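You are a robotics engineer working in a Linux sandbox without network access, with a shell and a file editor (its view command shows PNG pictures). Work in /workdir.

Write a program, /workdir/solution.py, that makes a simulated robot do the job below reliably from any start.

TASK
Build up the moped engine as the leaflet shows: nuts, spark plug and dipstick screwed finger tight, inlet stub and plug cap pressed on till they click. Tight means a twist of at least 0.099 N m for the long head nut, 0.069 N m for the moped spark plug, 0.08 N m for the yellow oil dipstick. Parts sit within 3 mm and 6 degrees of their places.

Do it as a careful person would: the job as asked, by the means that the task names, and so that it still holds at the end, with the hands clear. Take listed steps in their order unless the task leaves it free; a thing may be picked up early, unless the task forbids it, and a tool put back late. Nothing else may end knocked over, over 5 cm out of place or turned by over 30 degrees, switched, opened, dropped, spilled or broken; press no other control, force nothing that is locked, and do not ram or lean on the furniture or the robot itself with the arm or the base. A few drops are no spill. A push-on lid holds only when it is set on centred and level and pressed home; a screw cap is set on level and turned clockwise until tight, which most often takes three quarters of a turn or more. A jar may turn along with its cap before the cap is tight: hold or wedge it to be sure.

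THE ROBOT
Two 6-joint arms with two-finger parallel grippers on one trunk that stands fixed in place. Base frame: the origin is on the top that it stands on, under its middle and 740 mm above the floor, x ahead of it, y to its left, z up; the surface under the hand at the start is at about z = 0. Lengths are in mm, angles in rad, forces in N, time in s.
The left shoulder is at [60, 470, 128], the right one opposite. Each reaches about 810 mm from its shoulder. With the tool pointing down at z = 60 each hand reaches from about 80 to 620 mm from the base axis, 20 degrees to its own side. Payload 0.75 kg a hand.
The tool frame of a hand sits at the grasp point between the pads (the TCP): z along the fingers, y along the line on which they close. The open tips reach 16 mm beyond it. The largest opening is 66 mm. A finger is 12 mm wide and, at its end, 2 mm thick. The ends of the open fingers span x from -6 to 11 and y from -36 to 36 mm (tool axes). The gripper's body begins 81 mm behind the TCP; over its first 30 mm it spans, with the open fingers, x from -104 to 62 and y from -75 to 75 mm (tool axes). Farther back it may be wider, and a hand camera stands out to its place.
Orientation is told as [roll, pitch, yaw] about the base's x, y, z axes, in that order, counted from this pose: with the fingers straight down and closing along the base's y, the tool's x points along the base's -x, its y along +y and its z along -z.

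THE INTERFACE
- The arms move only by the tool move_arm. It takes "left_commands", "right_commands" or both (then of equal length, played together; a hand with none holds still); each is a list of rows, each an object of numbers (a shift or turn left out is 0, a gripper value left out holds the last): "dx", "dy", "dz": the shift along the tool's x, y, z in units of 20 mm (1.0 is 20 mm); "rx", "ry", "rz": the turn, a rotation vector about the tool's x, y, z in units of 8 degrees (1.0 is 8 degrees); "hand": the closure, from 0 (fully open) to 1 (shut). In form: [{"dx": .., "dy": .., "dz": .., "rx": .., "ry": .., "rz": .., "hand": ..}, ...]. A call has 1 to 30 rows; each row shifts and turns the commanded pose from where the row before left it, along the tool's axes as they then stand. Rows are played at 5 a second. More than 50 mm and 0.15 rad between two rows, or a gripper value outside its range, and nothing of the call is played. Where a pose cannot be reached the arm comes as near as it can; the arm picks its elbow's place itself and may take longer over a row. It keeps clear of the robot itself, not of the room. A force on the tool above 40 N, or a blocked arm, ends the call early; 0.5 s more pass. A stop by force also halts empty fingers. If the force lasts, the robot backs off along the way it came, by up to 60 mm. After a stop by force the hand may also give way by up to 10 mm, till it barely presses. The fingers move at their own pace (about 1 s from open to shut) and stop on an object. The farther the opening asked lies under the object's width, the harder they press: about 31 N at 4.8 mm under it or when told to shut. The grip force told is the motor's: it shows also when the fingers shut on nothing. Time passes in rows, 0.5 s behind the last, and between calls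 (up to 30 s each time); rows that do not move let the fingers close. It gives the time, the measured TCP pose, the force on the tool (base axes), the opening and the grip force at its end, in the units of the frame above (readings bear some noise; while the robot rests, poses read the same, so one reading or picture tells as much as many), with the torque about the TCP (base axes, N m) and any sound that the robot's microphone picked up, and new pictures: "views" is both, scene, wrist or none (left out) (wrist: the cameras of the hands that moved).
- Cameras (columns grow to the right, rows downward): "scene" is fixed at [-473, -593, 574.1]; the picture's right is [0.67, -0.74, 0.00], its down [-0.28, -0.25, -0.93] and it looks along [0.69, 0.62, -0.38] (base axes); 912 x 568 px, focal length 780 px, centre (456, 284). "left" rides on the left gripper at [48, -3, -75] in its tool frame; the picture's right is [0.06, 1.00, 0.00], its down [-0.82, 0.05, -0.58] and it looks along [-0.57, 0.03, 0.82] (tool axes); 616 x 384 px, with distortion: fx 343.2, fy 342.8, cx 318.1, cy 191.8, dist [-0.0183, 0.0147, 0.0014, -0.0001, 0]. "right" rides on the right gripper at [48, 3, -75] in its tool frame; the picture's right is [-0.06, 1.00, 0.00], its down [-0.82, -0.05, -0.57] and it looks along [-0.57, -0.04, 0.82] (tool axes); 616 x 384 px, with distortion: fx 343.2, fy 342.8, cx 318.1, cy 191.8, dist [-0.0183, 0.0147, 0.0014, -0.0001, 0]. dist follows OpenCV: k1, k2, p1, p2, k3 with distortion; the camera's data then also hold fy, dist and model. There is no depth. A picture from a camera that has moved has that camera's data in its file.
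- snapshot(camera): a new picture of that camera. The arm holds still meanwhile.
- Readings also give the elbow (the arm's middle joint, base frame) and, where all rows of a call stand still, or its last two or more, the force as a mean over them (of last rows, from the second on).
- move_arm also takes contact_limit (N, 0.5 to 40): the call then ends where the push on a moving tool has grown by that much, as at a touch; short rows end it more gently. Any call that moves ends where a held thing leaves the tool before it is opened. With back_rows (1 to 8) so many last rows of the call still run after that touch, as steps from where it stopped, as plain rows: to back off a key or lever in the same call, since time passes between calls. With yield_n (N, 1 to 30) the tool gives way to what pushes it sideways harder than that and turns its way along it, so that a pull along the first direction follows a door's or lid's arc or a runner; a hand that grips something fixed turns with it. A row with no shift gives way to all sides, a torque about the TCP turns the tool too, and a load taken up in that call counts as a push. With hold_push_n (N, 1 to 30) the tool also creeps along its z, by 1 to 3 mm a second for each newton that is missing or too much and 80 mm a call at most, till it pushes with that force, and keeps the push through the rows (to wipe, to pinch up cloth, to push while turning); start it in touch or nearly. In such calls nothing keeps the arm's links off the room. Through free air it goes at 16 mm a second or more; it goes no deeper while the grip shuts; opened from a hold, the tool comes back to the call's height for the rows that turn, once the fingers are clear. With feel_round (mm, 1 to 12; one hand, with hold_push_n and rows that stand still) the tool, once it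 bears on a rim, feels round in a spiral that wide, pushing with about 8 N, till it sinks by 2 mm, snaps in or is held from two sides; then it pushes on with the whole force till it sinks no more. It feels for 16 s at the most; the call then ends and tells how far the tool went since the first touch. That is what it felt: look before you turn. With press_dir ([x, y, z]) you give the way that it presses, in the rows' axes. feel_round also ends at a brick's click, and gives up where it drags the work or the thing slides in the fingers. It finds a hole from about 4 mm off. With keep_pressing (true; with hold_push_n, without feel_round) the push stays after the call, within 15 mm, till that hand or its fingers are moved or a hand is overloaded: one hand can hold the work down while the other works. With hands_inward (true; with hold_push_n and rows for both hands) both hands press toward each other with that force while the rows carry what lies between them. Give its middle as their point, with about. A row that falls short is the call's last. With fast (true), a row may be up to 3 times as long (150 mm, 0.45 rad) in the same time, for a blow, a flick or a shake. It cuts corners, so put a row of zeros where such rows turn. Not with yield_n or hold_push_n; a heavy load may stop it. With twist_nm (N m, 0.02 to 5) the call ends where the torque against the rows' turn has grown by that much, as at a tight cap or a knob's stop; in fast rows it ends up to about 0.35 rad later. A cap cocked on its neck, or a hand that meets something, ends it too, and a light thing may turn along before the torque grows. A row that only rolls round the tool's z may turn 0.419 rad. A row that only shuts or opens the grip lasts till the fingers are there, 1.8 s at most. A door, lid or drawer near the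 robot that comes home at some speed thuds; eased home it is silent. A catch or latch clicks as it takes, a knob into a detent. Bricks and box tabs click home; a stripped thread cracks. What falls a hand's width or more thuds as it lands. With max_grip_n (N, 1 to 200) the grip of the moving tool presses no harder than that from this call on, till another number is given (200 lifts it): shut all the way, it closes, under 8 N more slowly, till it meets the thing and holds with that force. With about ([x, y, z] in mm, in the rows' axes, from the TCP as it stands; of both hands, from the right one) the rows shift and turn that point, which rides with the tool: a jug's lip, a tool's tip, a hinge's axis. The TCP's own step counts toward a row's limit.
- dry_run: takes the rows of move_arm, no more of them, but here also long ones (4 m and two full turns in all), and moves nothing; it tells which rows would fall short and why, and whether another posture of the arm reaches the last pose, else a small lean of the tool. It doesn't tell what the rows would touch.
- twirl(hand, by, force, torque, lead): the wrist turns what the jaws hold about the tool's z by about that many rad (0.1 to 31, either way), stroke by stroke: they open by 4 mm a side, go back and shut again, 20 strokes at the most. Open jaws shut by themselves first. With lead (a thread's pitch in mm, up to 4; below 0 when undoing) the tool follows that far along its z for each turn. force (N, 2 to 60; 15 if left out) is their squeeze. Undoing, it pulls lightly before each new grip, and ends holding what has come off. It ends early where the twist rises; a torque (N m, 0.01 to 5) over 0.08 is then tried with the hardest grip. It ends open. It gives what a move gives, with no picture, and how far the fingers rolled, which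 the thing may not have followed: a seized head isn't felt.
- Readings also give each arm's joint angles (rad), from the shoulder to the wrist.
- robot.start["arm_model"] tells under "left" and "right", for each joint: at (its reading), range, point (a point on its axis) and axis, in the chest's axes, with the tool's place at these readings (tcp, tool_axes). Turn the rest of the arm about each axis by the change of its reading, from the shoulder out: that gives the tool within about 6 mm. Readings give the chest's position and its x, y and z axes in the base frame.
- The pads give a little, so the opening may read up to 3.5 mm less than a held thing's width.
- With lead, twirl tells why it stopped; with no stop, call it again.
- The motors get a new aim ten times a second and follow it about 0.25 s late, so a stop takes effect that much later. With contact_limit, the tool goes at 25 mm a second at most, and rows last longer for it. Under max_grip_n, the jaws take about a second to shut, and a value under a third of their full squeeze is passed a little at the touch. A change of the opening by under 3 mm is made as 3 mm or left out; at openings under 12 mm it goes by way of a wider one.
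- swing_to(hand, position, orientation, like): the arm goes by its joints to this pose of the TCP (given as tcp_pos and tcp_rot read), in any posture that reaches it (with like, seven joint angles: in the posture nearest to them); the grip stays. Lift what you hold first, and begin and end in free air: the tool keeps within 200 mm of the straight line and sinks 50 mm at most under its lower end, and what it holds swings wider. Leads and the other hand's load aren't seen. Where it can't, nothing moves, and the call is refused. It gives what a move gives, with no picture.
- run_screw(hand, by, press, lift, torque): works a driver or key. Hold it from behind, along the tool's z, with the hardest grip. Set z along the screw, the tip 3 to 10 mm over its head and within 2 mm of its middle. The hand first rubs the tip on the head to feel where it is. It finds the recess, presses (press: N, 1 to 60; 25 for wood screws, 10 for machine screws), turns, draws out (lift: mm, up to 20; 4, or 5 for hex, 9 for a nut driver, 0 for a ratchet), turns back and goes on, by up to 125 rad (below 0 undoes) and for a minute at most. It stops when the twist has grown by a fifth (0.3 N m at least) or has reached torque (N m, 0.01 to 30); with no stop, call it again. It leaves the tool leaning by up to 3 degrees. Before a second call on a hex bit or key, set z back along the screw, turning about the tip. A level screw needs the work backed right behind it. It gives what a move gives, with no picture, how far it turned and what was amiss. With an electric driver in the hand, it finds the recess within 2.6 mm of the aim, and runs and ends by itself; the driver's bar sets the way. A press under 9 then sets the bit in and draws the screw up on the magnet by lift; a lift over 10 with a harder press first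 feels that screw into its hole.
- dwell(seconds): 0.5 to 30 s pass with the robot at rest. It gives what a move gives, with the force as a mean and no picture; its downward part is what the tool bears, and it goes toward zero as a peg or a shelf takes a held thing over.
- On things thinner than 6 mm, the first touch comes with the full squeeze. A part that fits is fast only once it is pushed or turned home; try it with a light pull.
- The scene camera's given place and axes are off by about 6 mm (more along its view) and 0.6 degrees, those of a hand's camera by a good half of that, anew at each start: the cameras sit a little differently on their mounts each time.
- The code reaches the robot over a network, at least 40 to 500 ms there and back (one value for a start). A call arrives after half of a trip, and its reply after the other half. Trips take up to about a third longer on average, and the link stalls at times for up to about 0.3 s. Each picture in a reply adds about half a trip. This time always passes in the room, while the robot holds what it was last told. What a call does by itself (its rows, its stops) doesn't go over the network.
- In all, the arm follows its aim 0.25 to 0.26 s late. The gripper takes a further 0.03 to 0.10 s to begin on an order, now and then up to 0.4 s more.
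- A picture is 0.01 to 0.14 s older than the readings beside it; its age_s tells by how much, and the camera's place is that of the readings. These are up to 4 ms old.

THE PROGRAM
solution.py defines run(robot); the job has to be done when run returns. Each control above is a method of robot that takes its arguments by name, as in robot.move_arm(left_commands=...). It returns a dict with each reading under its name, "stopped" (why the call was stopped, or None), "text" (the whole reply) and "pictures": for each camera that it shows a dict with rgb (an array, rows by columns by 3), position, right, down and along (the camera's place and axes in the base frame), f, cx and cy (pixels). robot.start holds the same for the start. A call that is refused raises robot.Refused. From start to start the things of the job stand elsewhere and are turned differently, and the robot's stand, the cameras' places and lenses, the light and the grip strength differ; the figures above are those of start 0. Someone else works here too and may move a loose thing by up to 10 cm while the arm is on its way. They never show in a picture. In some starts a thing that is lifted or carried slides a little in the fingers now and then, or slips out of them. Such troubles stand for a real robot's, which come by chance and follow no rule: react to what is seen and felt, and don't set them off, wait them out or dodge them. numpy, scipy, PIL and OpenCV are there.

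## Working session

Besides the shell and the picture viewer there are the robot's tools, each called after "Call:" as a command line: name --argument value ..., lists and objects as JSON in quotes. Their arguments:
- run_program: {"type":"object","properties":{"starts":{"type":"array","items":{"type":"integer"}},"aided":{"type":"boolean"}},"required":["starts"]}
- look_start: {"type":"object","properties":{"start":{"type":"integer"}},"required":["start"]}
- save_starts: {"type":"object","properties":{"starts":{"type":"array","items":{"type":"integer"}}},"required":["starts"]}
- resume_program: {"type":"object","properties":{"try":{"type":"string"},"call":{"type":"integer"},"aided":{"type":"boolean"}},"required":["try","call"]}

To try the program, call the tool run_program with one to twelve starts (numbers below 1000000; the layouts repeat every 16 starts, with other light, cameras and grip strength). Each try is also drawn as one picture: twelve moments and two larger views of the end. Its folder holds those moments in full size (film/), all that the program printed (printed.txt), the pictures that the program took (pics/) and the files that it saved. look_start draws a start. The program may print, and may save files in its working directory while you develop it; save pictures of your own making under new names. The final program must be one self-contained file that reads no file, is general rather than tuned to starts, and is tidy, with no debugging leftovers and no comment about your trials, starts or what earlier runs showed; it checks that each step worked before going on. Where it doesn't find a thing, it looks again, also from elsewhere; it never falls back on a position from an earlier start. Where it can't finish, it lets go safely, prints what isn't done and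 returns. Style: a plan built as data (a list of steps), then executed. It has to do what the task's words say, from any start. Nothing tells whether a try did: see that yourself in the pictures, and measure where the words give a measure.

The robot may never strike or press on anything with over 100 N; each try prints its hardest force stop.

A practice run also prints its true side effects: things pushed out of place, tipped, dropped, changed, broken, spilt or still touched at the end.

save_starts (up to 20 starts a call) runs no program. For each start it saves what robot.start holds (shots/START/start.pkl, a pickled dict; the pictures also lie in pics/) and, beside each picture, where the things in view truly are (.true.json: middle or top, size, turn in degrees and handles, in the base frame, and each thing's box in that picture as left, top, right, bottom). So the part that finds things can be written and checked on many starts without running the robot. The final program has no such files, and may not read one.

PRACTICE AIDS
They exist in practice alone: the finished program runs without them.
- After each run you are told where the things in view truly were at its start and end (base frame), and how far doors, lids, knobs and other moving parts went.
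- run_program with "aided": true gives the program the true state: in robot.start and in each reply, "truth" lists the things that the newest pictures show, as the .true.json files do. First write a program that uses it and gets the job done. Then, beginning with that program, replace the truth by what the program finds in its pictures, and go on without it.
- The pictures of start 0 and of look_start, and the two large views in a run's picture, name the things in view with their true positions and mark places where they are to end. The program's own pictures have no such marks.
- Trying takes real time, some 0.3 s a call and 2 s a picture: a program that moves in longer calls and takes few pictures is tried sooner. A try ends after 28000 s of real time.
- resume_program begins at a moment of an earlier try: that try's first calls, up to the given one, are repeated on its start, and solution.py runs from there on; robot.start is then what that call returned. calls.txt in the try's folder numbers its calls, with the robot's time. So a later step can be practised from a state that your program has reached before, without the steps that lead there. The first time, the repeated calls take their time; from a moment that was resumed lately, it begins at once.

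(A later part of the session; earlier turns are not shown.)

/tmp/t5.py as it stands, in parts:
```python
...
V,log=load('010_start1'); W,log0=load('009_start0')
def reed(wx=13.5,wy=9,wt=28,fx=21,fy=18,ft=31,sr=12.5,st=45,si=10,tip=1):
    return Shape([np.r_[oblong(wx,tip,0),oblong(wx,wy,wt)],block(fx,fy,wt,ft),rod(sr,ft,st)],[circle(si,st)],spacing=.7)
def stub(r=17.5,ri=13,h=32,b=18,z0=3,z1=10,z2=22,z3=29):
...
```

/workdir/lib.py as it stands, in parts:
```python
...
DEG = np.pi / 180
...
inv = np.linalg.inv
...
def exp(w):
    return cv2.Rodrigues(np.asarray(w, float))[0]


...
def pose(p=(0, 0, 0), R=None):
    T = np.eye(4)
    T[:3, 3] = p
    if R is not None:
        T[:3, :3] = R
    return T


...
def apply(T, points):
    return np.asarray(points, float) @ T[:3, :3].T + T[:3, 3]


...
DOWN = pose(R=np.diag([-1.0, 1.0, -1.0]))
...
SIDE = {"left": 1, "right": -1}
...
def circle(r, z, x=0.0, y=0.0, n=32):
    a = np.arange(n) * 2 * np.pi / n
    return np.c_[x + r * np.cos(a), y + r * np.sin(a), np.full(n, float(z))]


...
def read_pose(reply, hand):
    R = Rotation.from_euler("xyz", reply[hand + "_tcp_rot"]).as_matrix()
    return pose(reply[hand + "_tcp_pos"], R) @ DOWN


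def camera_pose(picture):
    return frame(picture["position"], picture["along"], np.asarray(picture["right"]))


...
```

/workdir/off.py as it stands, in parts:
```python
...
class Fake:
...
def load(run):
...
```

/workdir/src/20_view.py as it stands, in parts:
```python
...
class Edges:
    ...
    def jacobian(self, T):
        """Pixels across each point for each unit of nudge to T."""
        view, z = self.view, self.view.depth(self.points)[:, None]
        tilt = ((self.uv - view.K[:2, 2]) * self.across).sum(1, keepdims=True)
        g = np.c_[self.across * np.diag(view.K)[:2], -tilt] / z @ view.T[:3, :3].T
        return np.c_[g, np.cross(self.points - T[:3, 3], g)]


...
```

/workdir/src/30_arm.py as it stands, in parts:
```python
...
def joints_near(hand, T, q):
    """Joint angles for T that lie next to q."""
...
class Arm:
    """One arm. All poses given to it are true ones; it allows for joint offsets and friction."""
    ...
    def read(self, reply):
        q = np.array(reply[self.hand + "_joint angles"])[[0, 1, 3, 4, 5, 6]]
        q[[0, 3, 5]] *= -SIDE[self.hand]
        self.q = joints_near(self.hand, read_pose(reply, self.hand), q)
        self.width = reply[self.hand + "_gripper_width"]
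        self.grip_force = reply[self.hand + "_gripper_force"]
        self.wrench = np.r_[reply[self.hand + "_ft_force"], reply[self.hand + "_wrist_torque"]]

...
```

View /tmp/m.png

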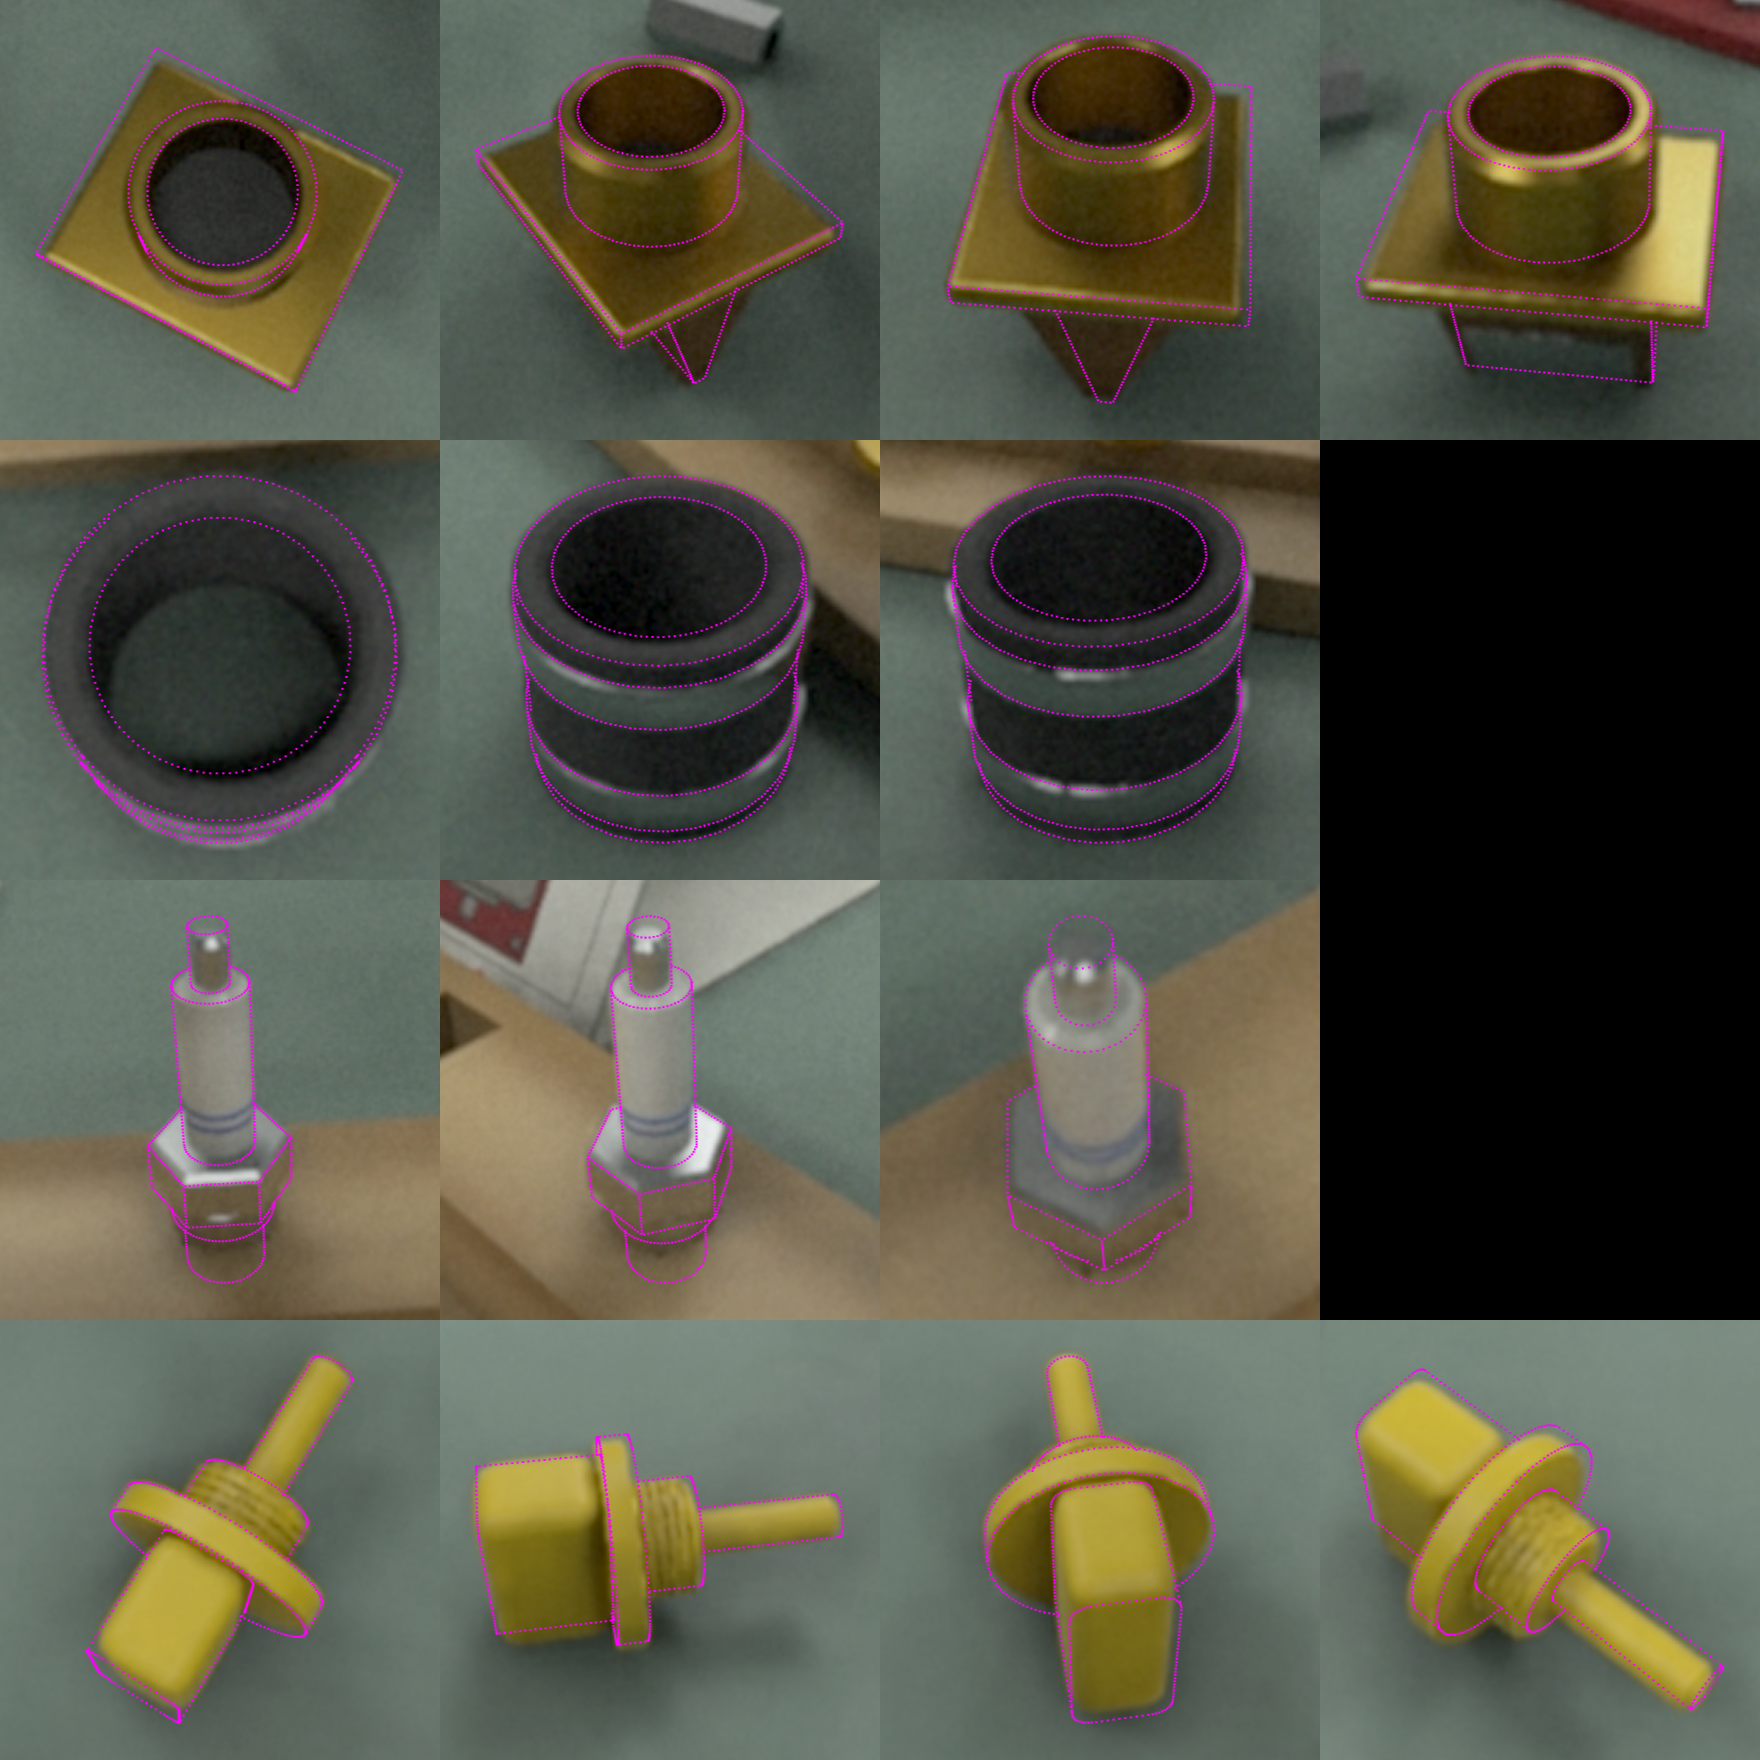

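```bash
cd /workdir && sed -i 's/def reed(wx=13.5,wy=9,wt=28,fx=21,fy=18,ft=31,sr=12.5,st=45,si=10,tip=1)/def reed(wx=14.5,wy=9,wt=20,fx=20,fy=17,ft=31,fb=28,sr=12.5,st=45,si=10,tip=1.5)/; s/np.r_\[oblong(wx,tip,0),oblong(wx,wy,wt)\],block(fx,fy,wt,ft)/np.r_[oblong(wx,tip,0),oblong(wx,wy,wt),oblong(wx,wy,fb)],block(fx,fy,fb,ft)/' /tmp/t5.py; time python3 /tmp/t5.py rspdcnw 1;  python3 -c "
import cv2,numpy as np
cv2.imwrite('/tmp/m.png',np.vstack([cv2.imread(f'/tmp/m{k}.png') for k in 'rcnw']))"
```

```text
pose [133.72 -84.99  -0.18] yaw 119.2 z [0.01 0.   1.  ] q 0.7 3391
{'wx': 13.35, 'wy': 10.7, 'wt': 19.1, 'fx': 20.3, 'fy': 17.55, 'ft': 29.95, 'fb': 28.45, 'sr': 10.35, 'st': 44.7, 'si': 10.3, 'tip': 2.0}
pose [ 174.67 -238.04   -0.25] yaw 1.8 z [-0.01 -0.02  1.  ] q 0.64 3021
{'r': 17.8, 'ri': 13.75, 'h': 31.6, 'b': 17.7, 'z0': 3.3, 'z1': 10.0, 'z2': 21.65, 'z3': 28.5}
pose [ 383.89 -231.7    29.75] yaw -88.7 z [-0. -0.  1.] q 0.57 1523
{'tr': 4.25, 't': 14.65, 'br': 6.45, 'b': 19.25, 'hx': 11.8, 'h': 26.85, 'cr': 5.8, 'c': 56.95, 'er': 2.85, 'e': 64.9}
pose [ 490.68 -264.3    12.52] yaw 145.4 z [-0.82  0.57  0.04] q 0.53 2337
{'rr': 2.75, 'r': 19.9, 'tr': 7.05, 't': 28.15, 'fr': 13.6, 'f': 32.0, 'px': 11.6, 'py': 5.7, 'p': 47.25}
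pose [ 306.57 -197.92   21.36] yaw 108.9 z [-0.96 -0.28  0.01] q 0.62 1745
{'r': 9.45, 'h': 40.05, 'br': 5.75, 'b': 51.55}
pose [ 291.57 -242.25   17.85] yaw 84.7 z [ 1.  -0.1 -0. ] q 0.66 1116
{'r': 7.5, 'h': 26.6, 'ri': 3.5}
pose [ 207.63 -175.78   19.04] yaw 1.9 z [-0.01 -0.    1.  ] q 0.75 722
{'r': 8.35, 'h': 3.0, 'ri': 3.85}
real	0m20.830s
user	0m20.991s
sys	0m0.240s
```

View /tmp/m.png

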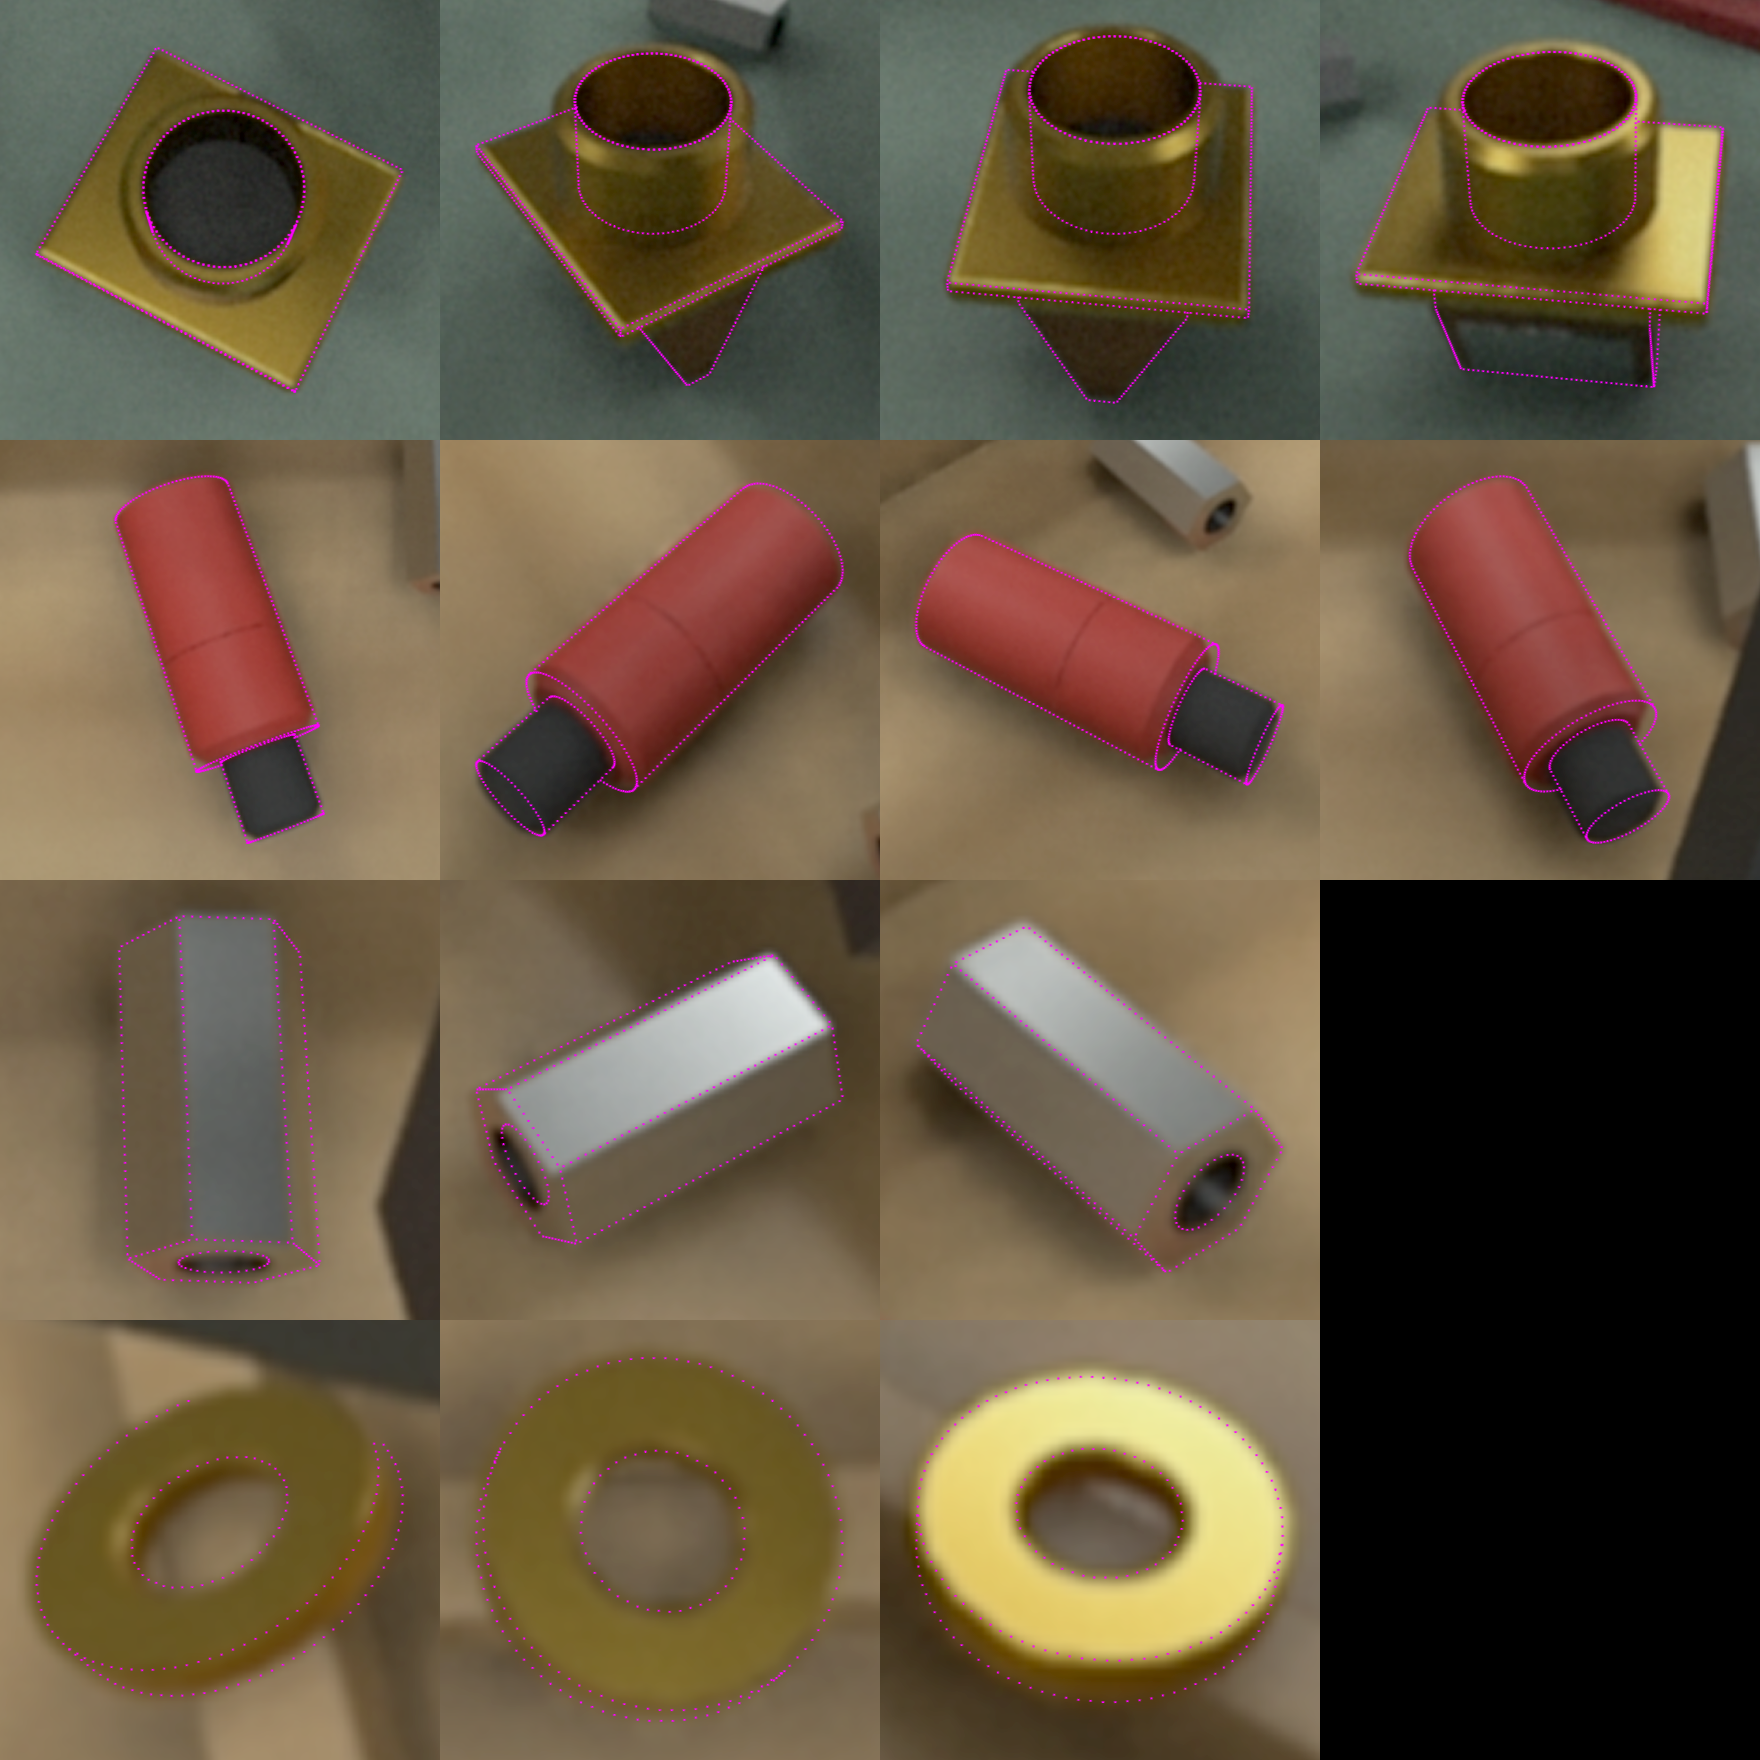

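```bash
cd /workdir
python3 - <<'EOF'
import pickle,numpy as np,cv2
from lib import *
tiles=[]
for s in (0,2,3,5,7,8,10,13):
    st=pickle.load(open(f'shots/{s}/start.pkl','rb')); p=st['pictures']['scene']; C=camera_pose(p)
    def pr(P): l=apply(inv(C),P); return l[...,:2]/l[...,2:]*p['f']+[p['cx'],p['cy']]
    best=None
    for h in SIDE:
        T=read_pose(st,h); c=pr(apply(T,[0,0,-90])); d=apply(inv(C),T[:3,3])[2]
        if 60<c[0]<850 and 60<c[1]<500 and (best is None or d<best[0]): best=(d,T,c)
    if best is None: continue
    d,T,c=best; half=170*p['f']/d; k=230/half; M=np.array([[k,0,230-k*c[0]],[0,k,230-k*c[1]]])
    im=cv2.warpAffine(p['rgb'],M,(460,460),flags=cv2.INTER_CUBIC); im=(255*(im/255.)**0.5).astype(np.uint8)
    box=pr(apply(T,np.array([(-104,-75,-81),(62,-75,-81),(62,75,-81),(-104,75,-81)])))@M[:,:2].T+M[:,2]
    cv2.polylines(im,[box.astype(np.int32)],True,(255,0,255),1)
    cv2.circle(im,tuple((pr(apply(T,[48,0,-75]))@M[:,:2].T+M[:,2]).astype(int)),3,(0,255,0),-1)
    cv2.circle(im,tuple((pr(apply(T,[0,0,0]))@M[:,:2].T+M[:,2]).astype(int)),3,(255,255,0),-1)
    tiles.append(im)
while len(tiles)%4: tiles.append(tiles[0]*0)
cv2.imwrite('/tmp/m.png',np.vstack([np.hstack(tiles[i:i+4]) for i in range(0,len(tiles),4)])[:,:,::-1])
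EOF
```

```text
(no output)
```

View /tmp/m.png

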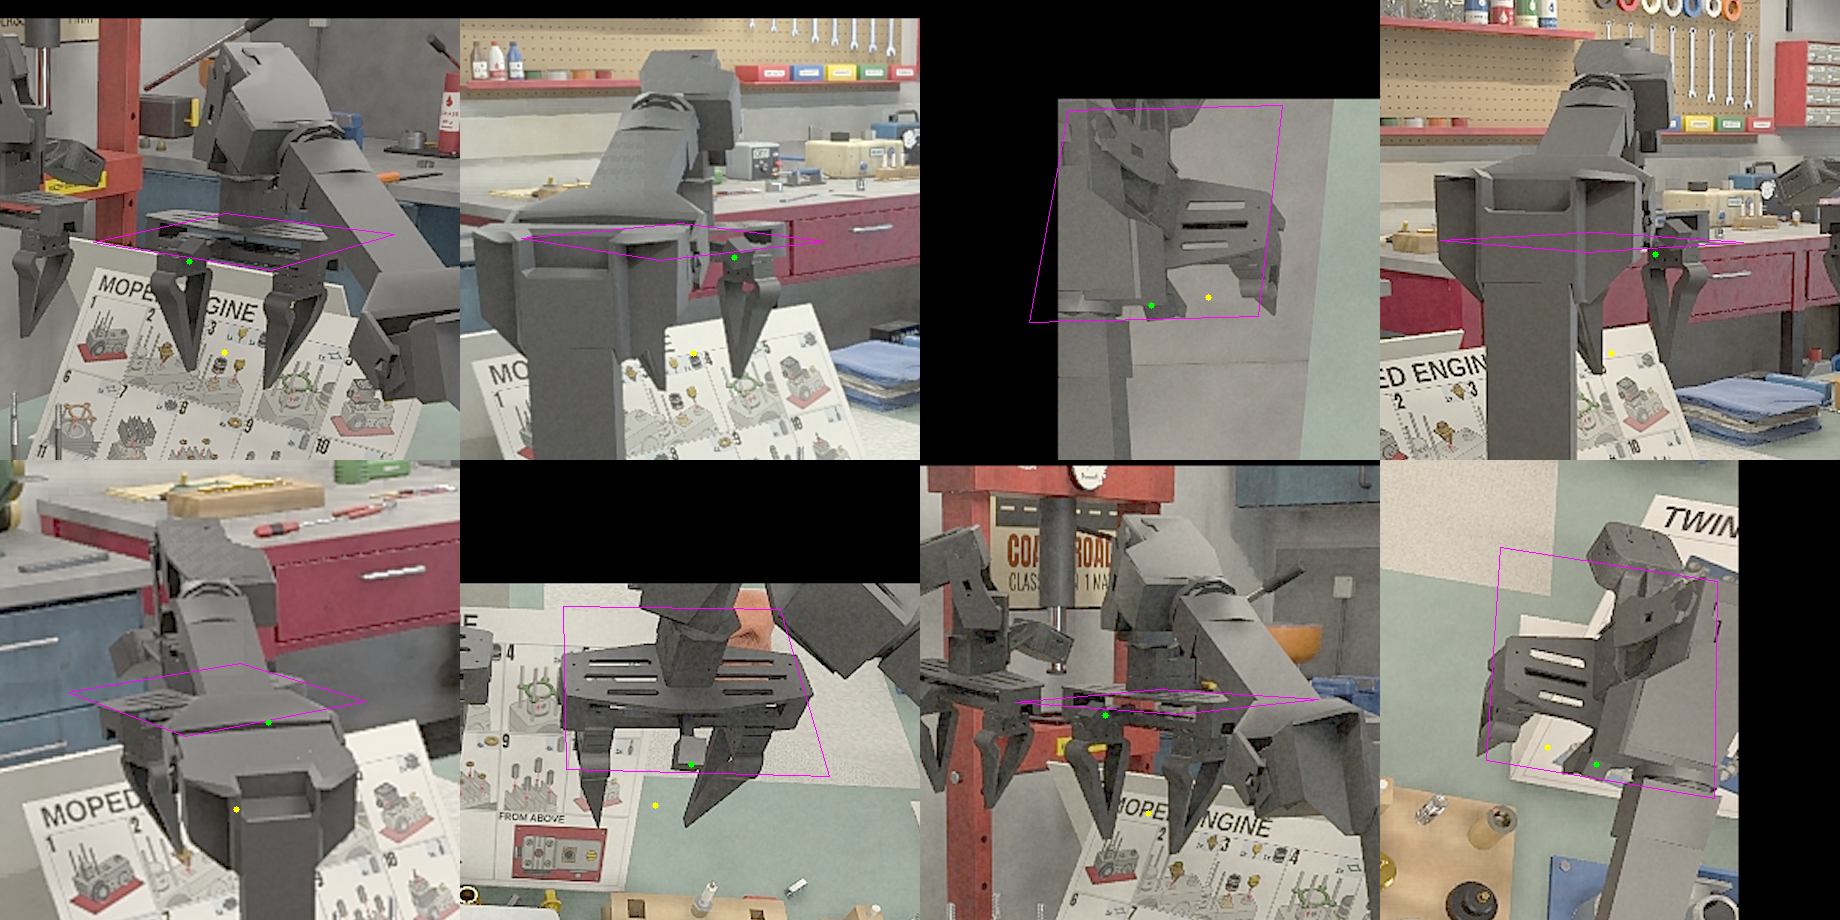

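```bash
cd /workdir && cat > /tmp/t6.py <<'EOF'
import sys; sys.path.insert(0,'/workdir')
from off import *
log=pickle.load(open('/workdir/runs/010_start1/log.pkl','rb'))
r=Fake(log[0][2]); arms={}
for h in SIDE: arms[h]=Arm(r,h,arms)
D={h:[] for h in SIDE}
for n,kw,rep in log[1:]:
    for a in arms.values(): a.read(rep)
    if n=='swing_to': arms[kw['hand']].aim=pose(kw['position'])@DOWN; continue
    for h,a in arms.items():
        if h+'_commands' in kw:
            for row in kw[h+'_commands']:
                a.aim=a.aim@pose([row[k]*20 for k in('dx','dy','dz')],exp([row[k]*8*DEG for k in('rx','ry','rz')]))
            qa=joints_near(h,a.aim,a.q); J=jacobian(h,a.q); J[:3]/=1000
            D[h].append(np.r_[qa-a.q,-J.T@a.wrench])
for h in D:
    d=np.array(D[h])
    for j in range(6):
        c=np.polyfit(d[:,j],d[:,6+j],1); print(h,j,'k',c,'res',np.std(np.polyval(c,d[:,j])-d[:,6+j]).round(3),'range',d[:,j].min()*1e3//1,d[:,j].max()*1e3//1)
print(log[5][2]['text']); print(log[5][2].keys())
EOF
python3 /tmp/t6.py; cat shots/0/pics/000_right.true.json | head -c 1200; ls runs/002_start3; grep -l truth runs/*/printed.txt
```

```text
left 0 k [5.68 0.11] res 0.19 range -10.0 10.0
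left 1 k [-0.53  0.08] res 0.283 range -30.0 8.0
left 2 k [61.98  0.85] res 0.515 range -36.0 3.0
left 3 k [-7.95  0.04] res 0.081 range -9.0 8.0
left 4 k [-44.35   0.1 ] res 0.447 range -9.0 11.0
left 5 k [2.96 0.01] res 0.034 range -11.0 7.0
right 0 k [26.95 -0.03] res 0.268 range -18.0 8.0
right 1 k [-2.86 -0.06] res 0.341 range -29.0 2.0
right 2 k [61.31  0.79] res 0.685 range -38.0 12.0
right 3 k [-5.65 -0.02] res 0.132 range -16.0 8.0
right 4 k [-39.14   0.13] res 0.58 range -16.0 14.0
right 5 k [ 3.46 -0.01] res 0.038 range -21.0 19.0
clock: 10.5
left_tcp_pos: [248.0, 298.5, 270.5]
left_tcp_rot: [-0.005, 0.354, -0.007]
left_ft_force: [-1.8, 1.0, -1.2]
left_mean force: [-2.2, 1.72, -1.91]
left_wrist_torque: [0.01, -0.02, -0.03]
left_gripper_width: 66.1
left_gripper_force: 0.1
left_joint angles: [0.586, -0.162, 0.0, 1.653, 0.211, 1.943, 0.628]
left_elbow: [67.9, 463.9, 434.1]
right_tcp_pos: [281.4, -400.3, 285.6]
right_tcp_rot: [-0.007, 0.018, 0.002]
right_ft_force: [1.8, 0.1, 1.3]
right_mean force: [1.64, 0.12, 1.09]
right_wrist_torque: [-0.01, 0.03, 0.04]
right_gripper_width: 66.1
right_gripper_force: 0.1
right_joint angles: [0.305, -0.389, 0.0, 1.768, 0.0, 1.782, 0.302]
right_elbow: [4.1, -488.1, 428.1]
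left joints allow a turn about the tool's z of: [3.665, -2.269]
chest position: [-0.0, 0.0, 128.0]
chest axes: [[1.0, 0.0, 0.0], [0.0, 1.0, 0.0], [0.0, 0.0, 1.0]]
dict_keys(['stopped', 'text', 'clock', 'left_tcp_pos', 'left_tcp_rot', 'left_ft_force', 'left_mean force', 'left_wrist_torque', 'left_gripper_width', 'left_gripper_force', 'left_joint angles', 'left_elbow', 'right_tcp_pos', 'right_tcp_rot', 'right_ft_force', 'right_mean force', 'right_wrist_torque', 'right_gripper_width', 'right_gripper_force', 'right_joint angles', 'right_elbow', "left joints allow a turn about the tool's z of", 'chest position', 'chest axes', 'pictures'])
{"time_s": 0.0, "things": [{"name": "green base gasket", "centre": [313.0, 459.0, 25.0], "size": [73.0, 71.0, 2.0], "yaw": -90.0, "tilt": 0, "foot_top_z": [24.0, 26.0]}, {"name": "cylinder barrel", "centre": [176.0, 232.0, 35.0], "size": [112.0, 92.0, 70.0], "yaw": 179.0, "tilt": 0, "foot_top_z": [0.0, 70.0]}, {"name": "copper head gasket", "centre": [423.0, 459.0, 25.0], "size": [73.0, 71.0, 2.0], "yaw": -90.0, "tilt": 0, "foot_top_z": [24.0, 26.0]}, {"name": "cylinder head", "centre": [344.0, 324.0, 18.0], "size": [92.0, 92.0, 36.0], "yaw": -95.0, "tilt": 0, "foot_top_z": [0.0, 36.0]}, {"name": "thick head washer", "centre": [210.0, -96.0, 22.0], "size": [17.0, 17.0, 3.0], "yaw": -91.0, "tilt": 0, "foot_top_z": [20.0, 23.0]}, {"name": "thick head washer", "centre": [210.0, -136.0, 22.0], "size": [17.0, 17.0, 3.0], "yaw": -91.0, "tilt": 0, "foot_top_z": [20.0, 23.0]}, {"name": "thick head washer", "centre": [209.0, -176.0, 22.0], "size": [17.0, 17.0, 3.0], "yaw": -91.0, "tilt": 0, "foot_top_z": [20.0, 23.0]}, {"name": "thick head washer", "centre": [208.0, -216.0, 22.0], "size": [17.0, 17.0, 3.0], "yaw": -91.0, "tilt": 0, "foot_top_z": [20.0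, 23.0]}, {"name": "reed valve block", "pics
runs/003_start0/printed.txt
```

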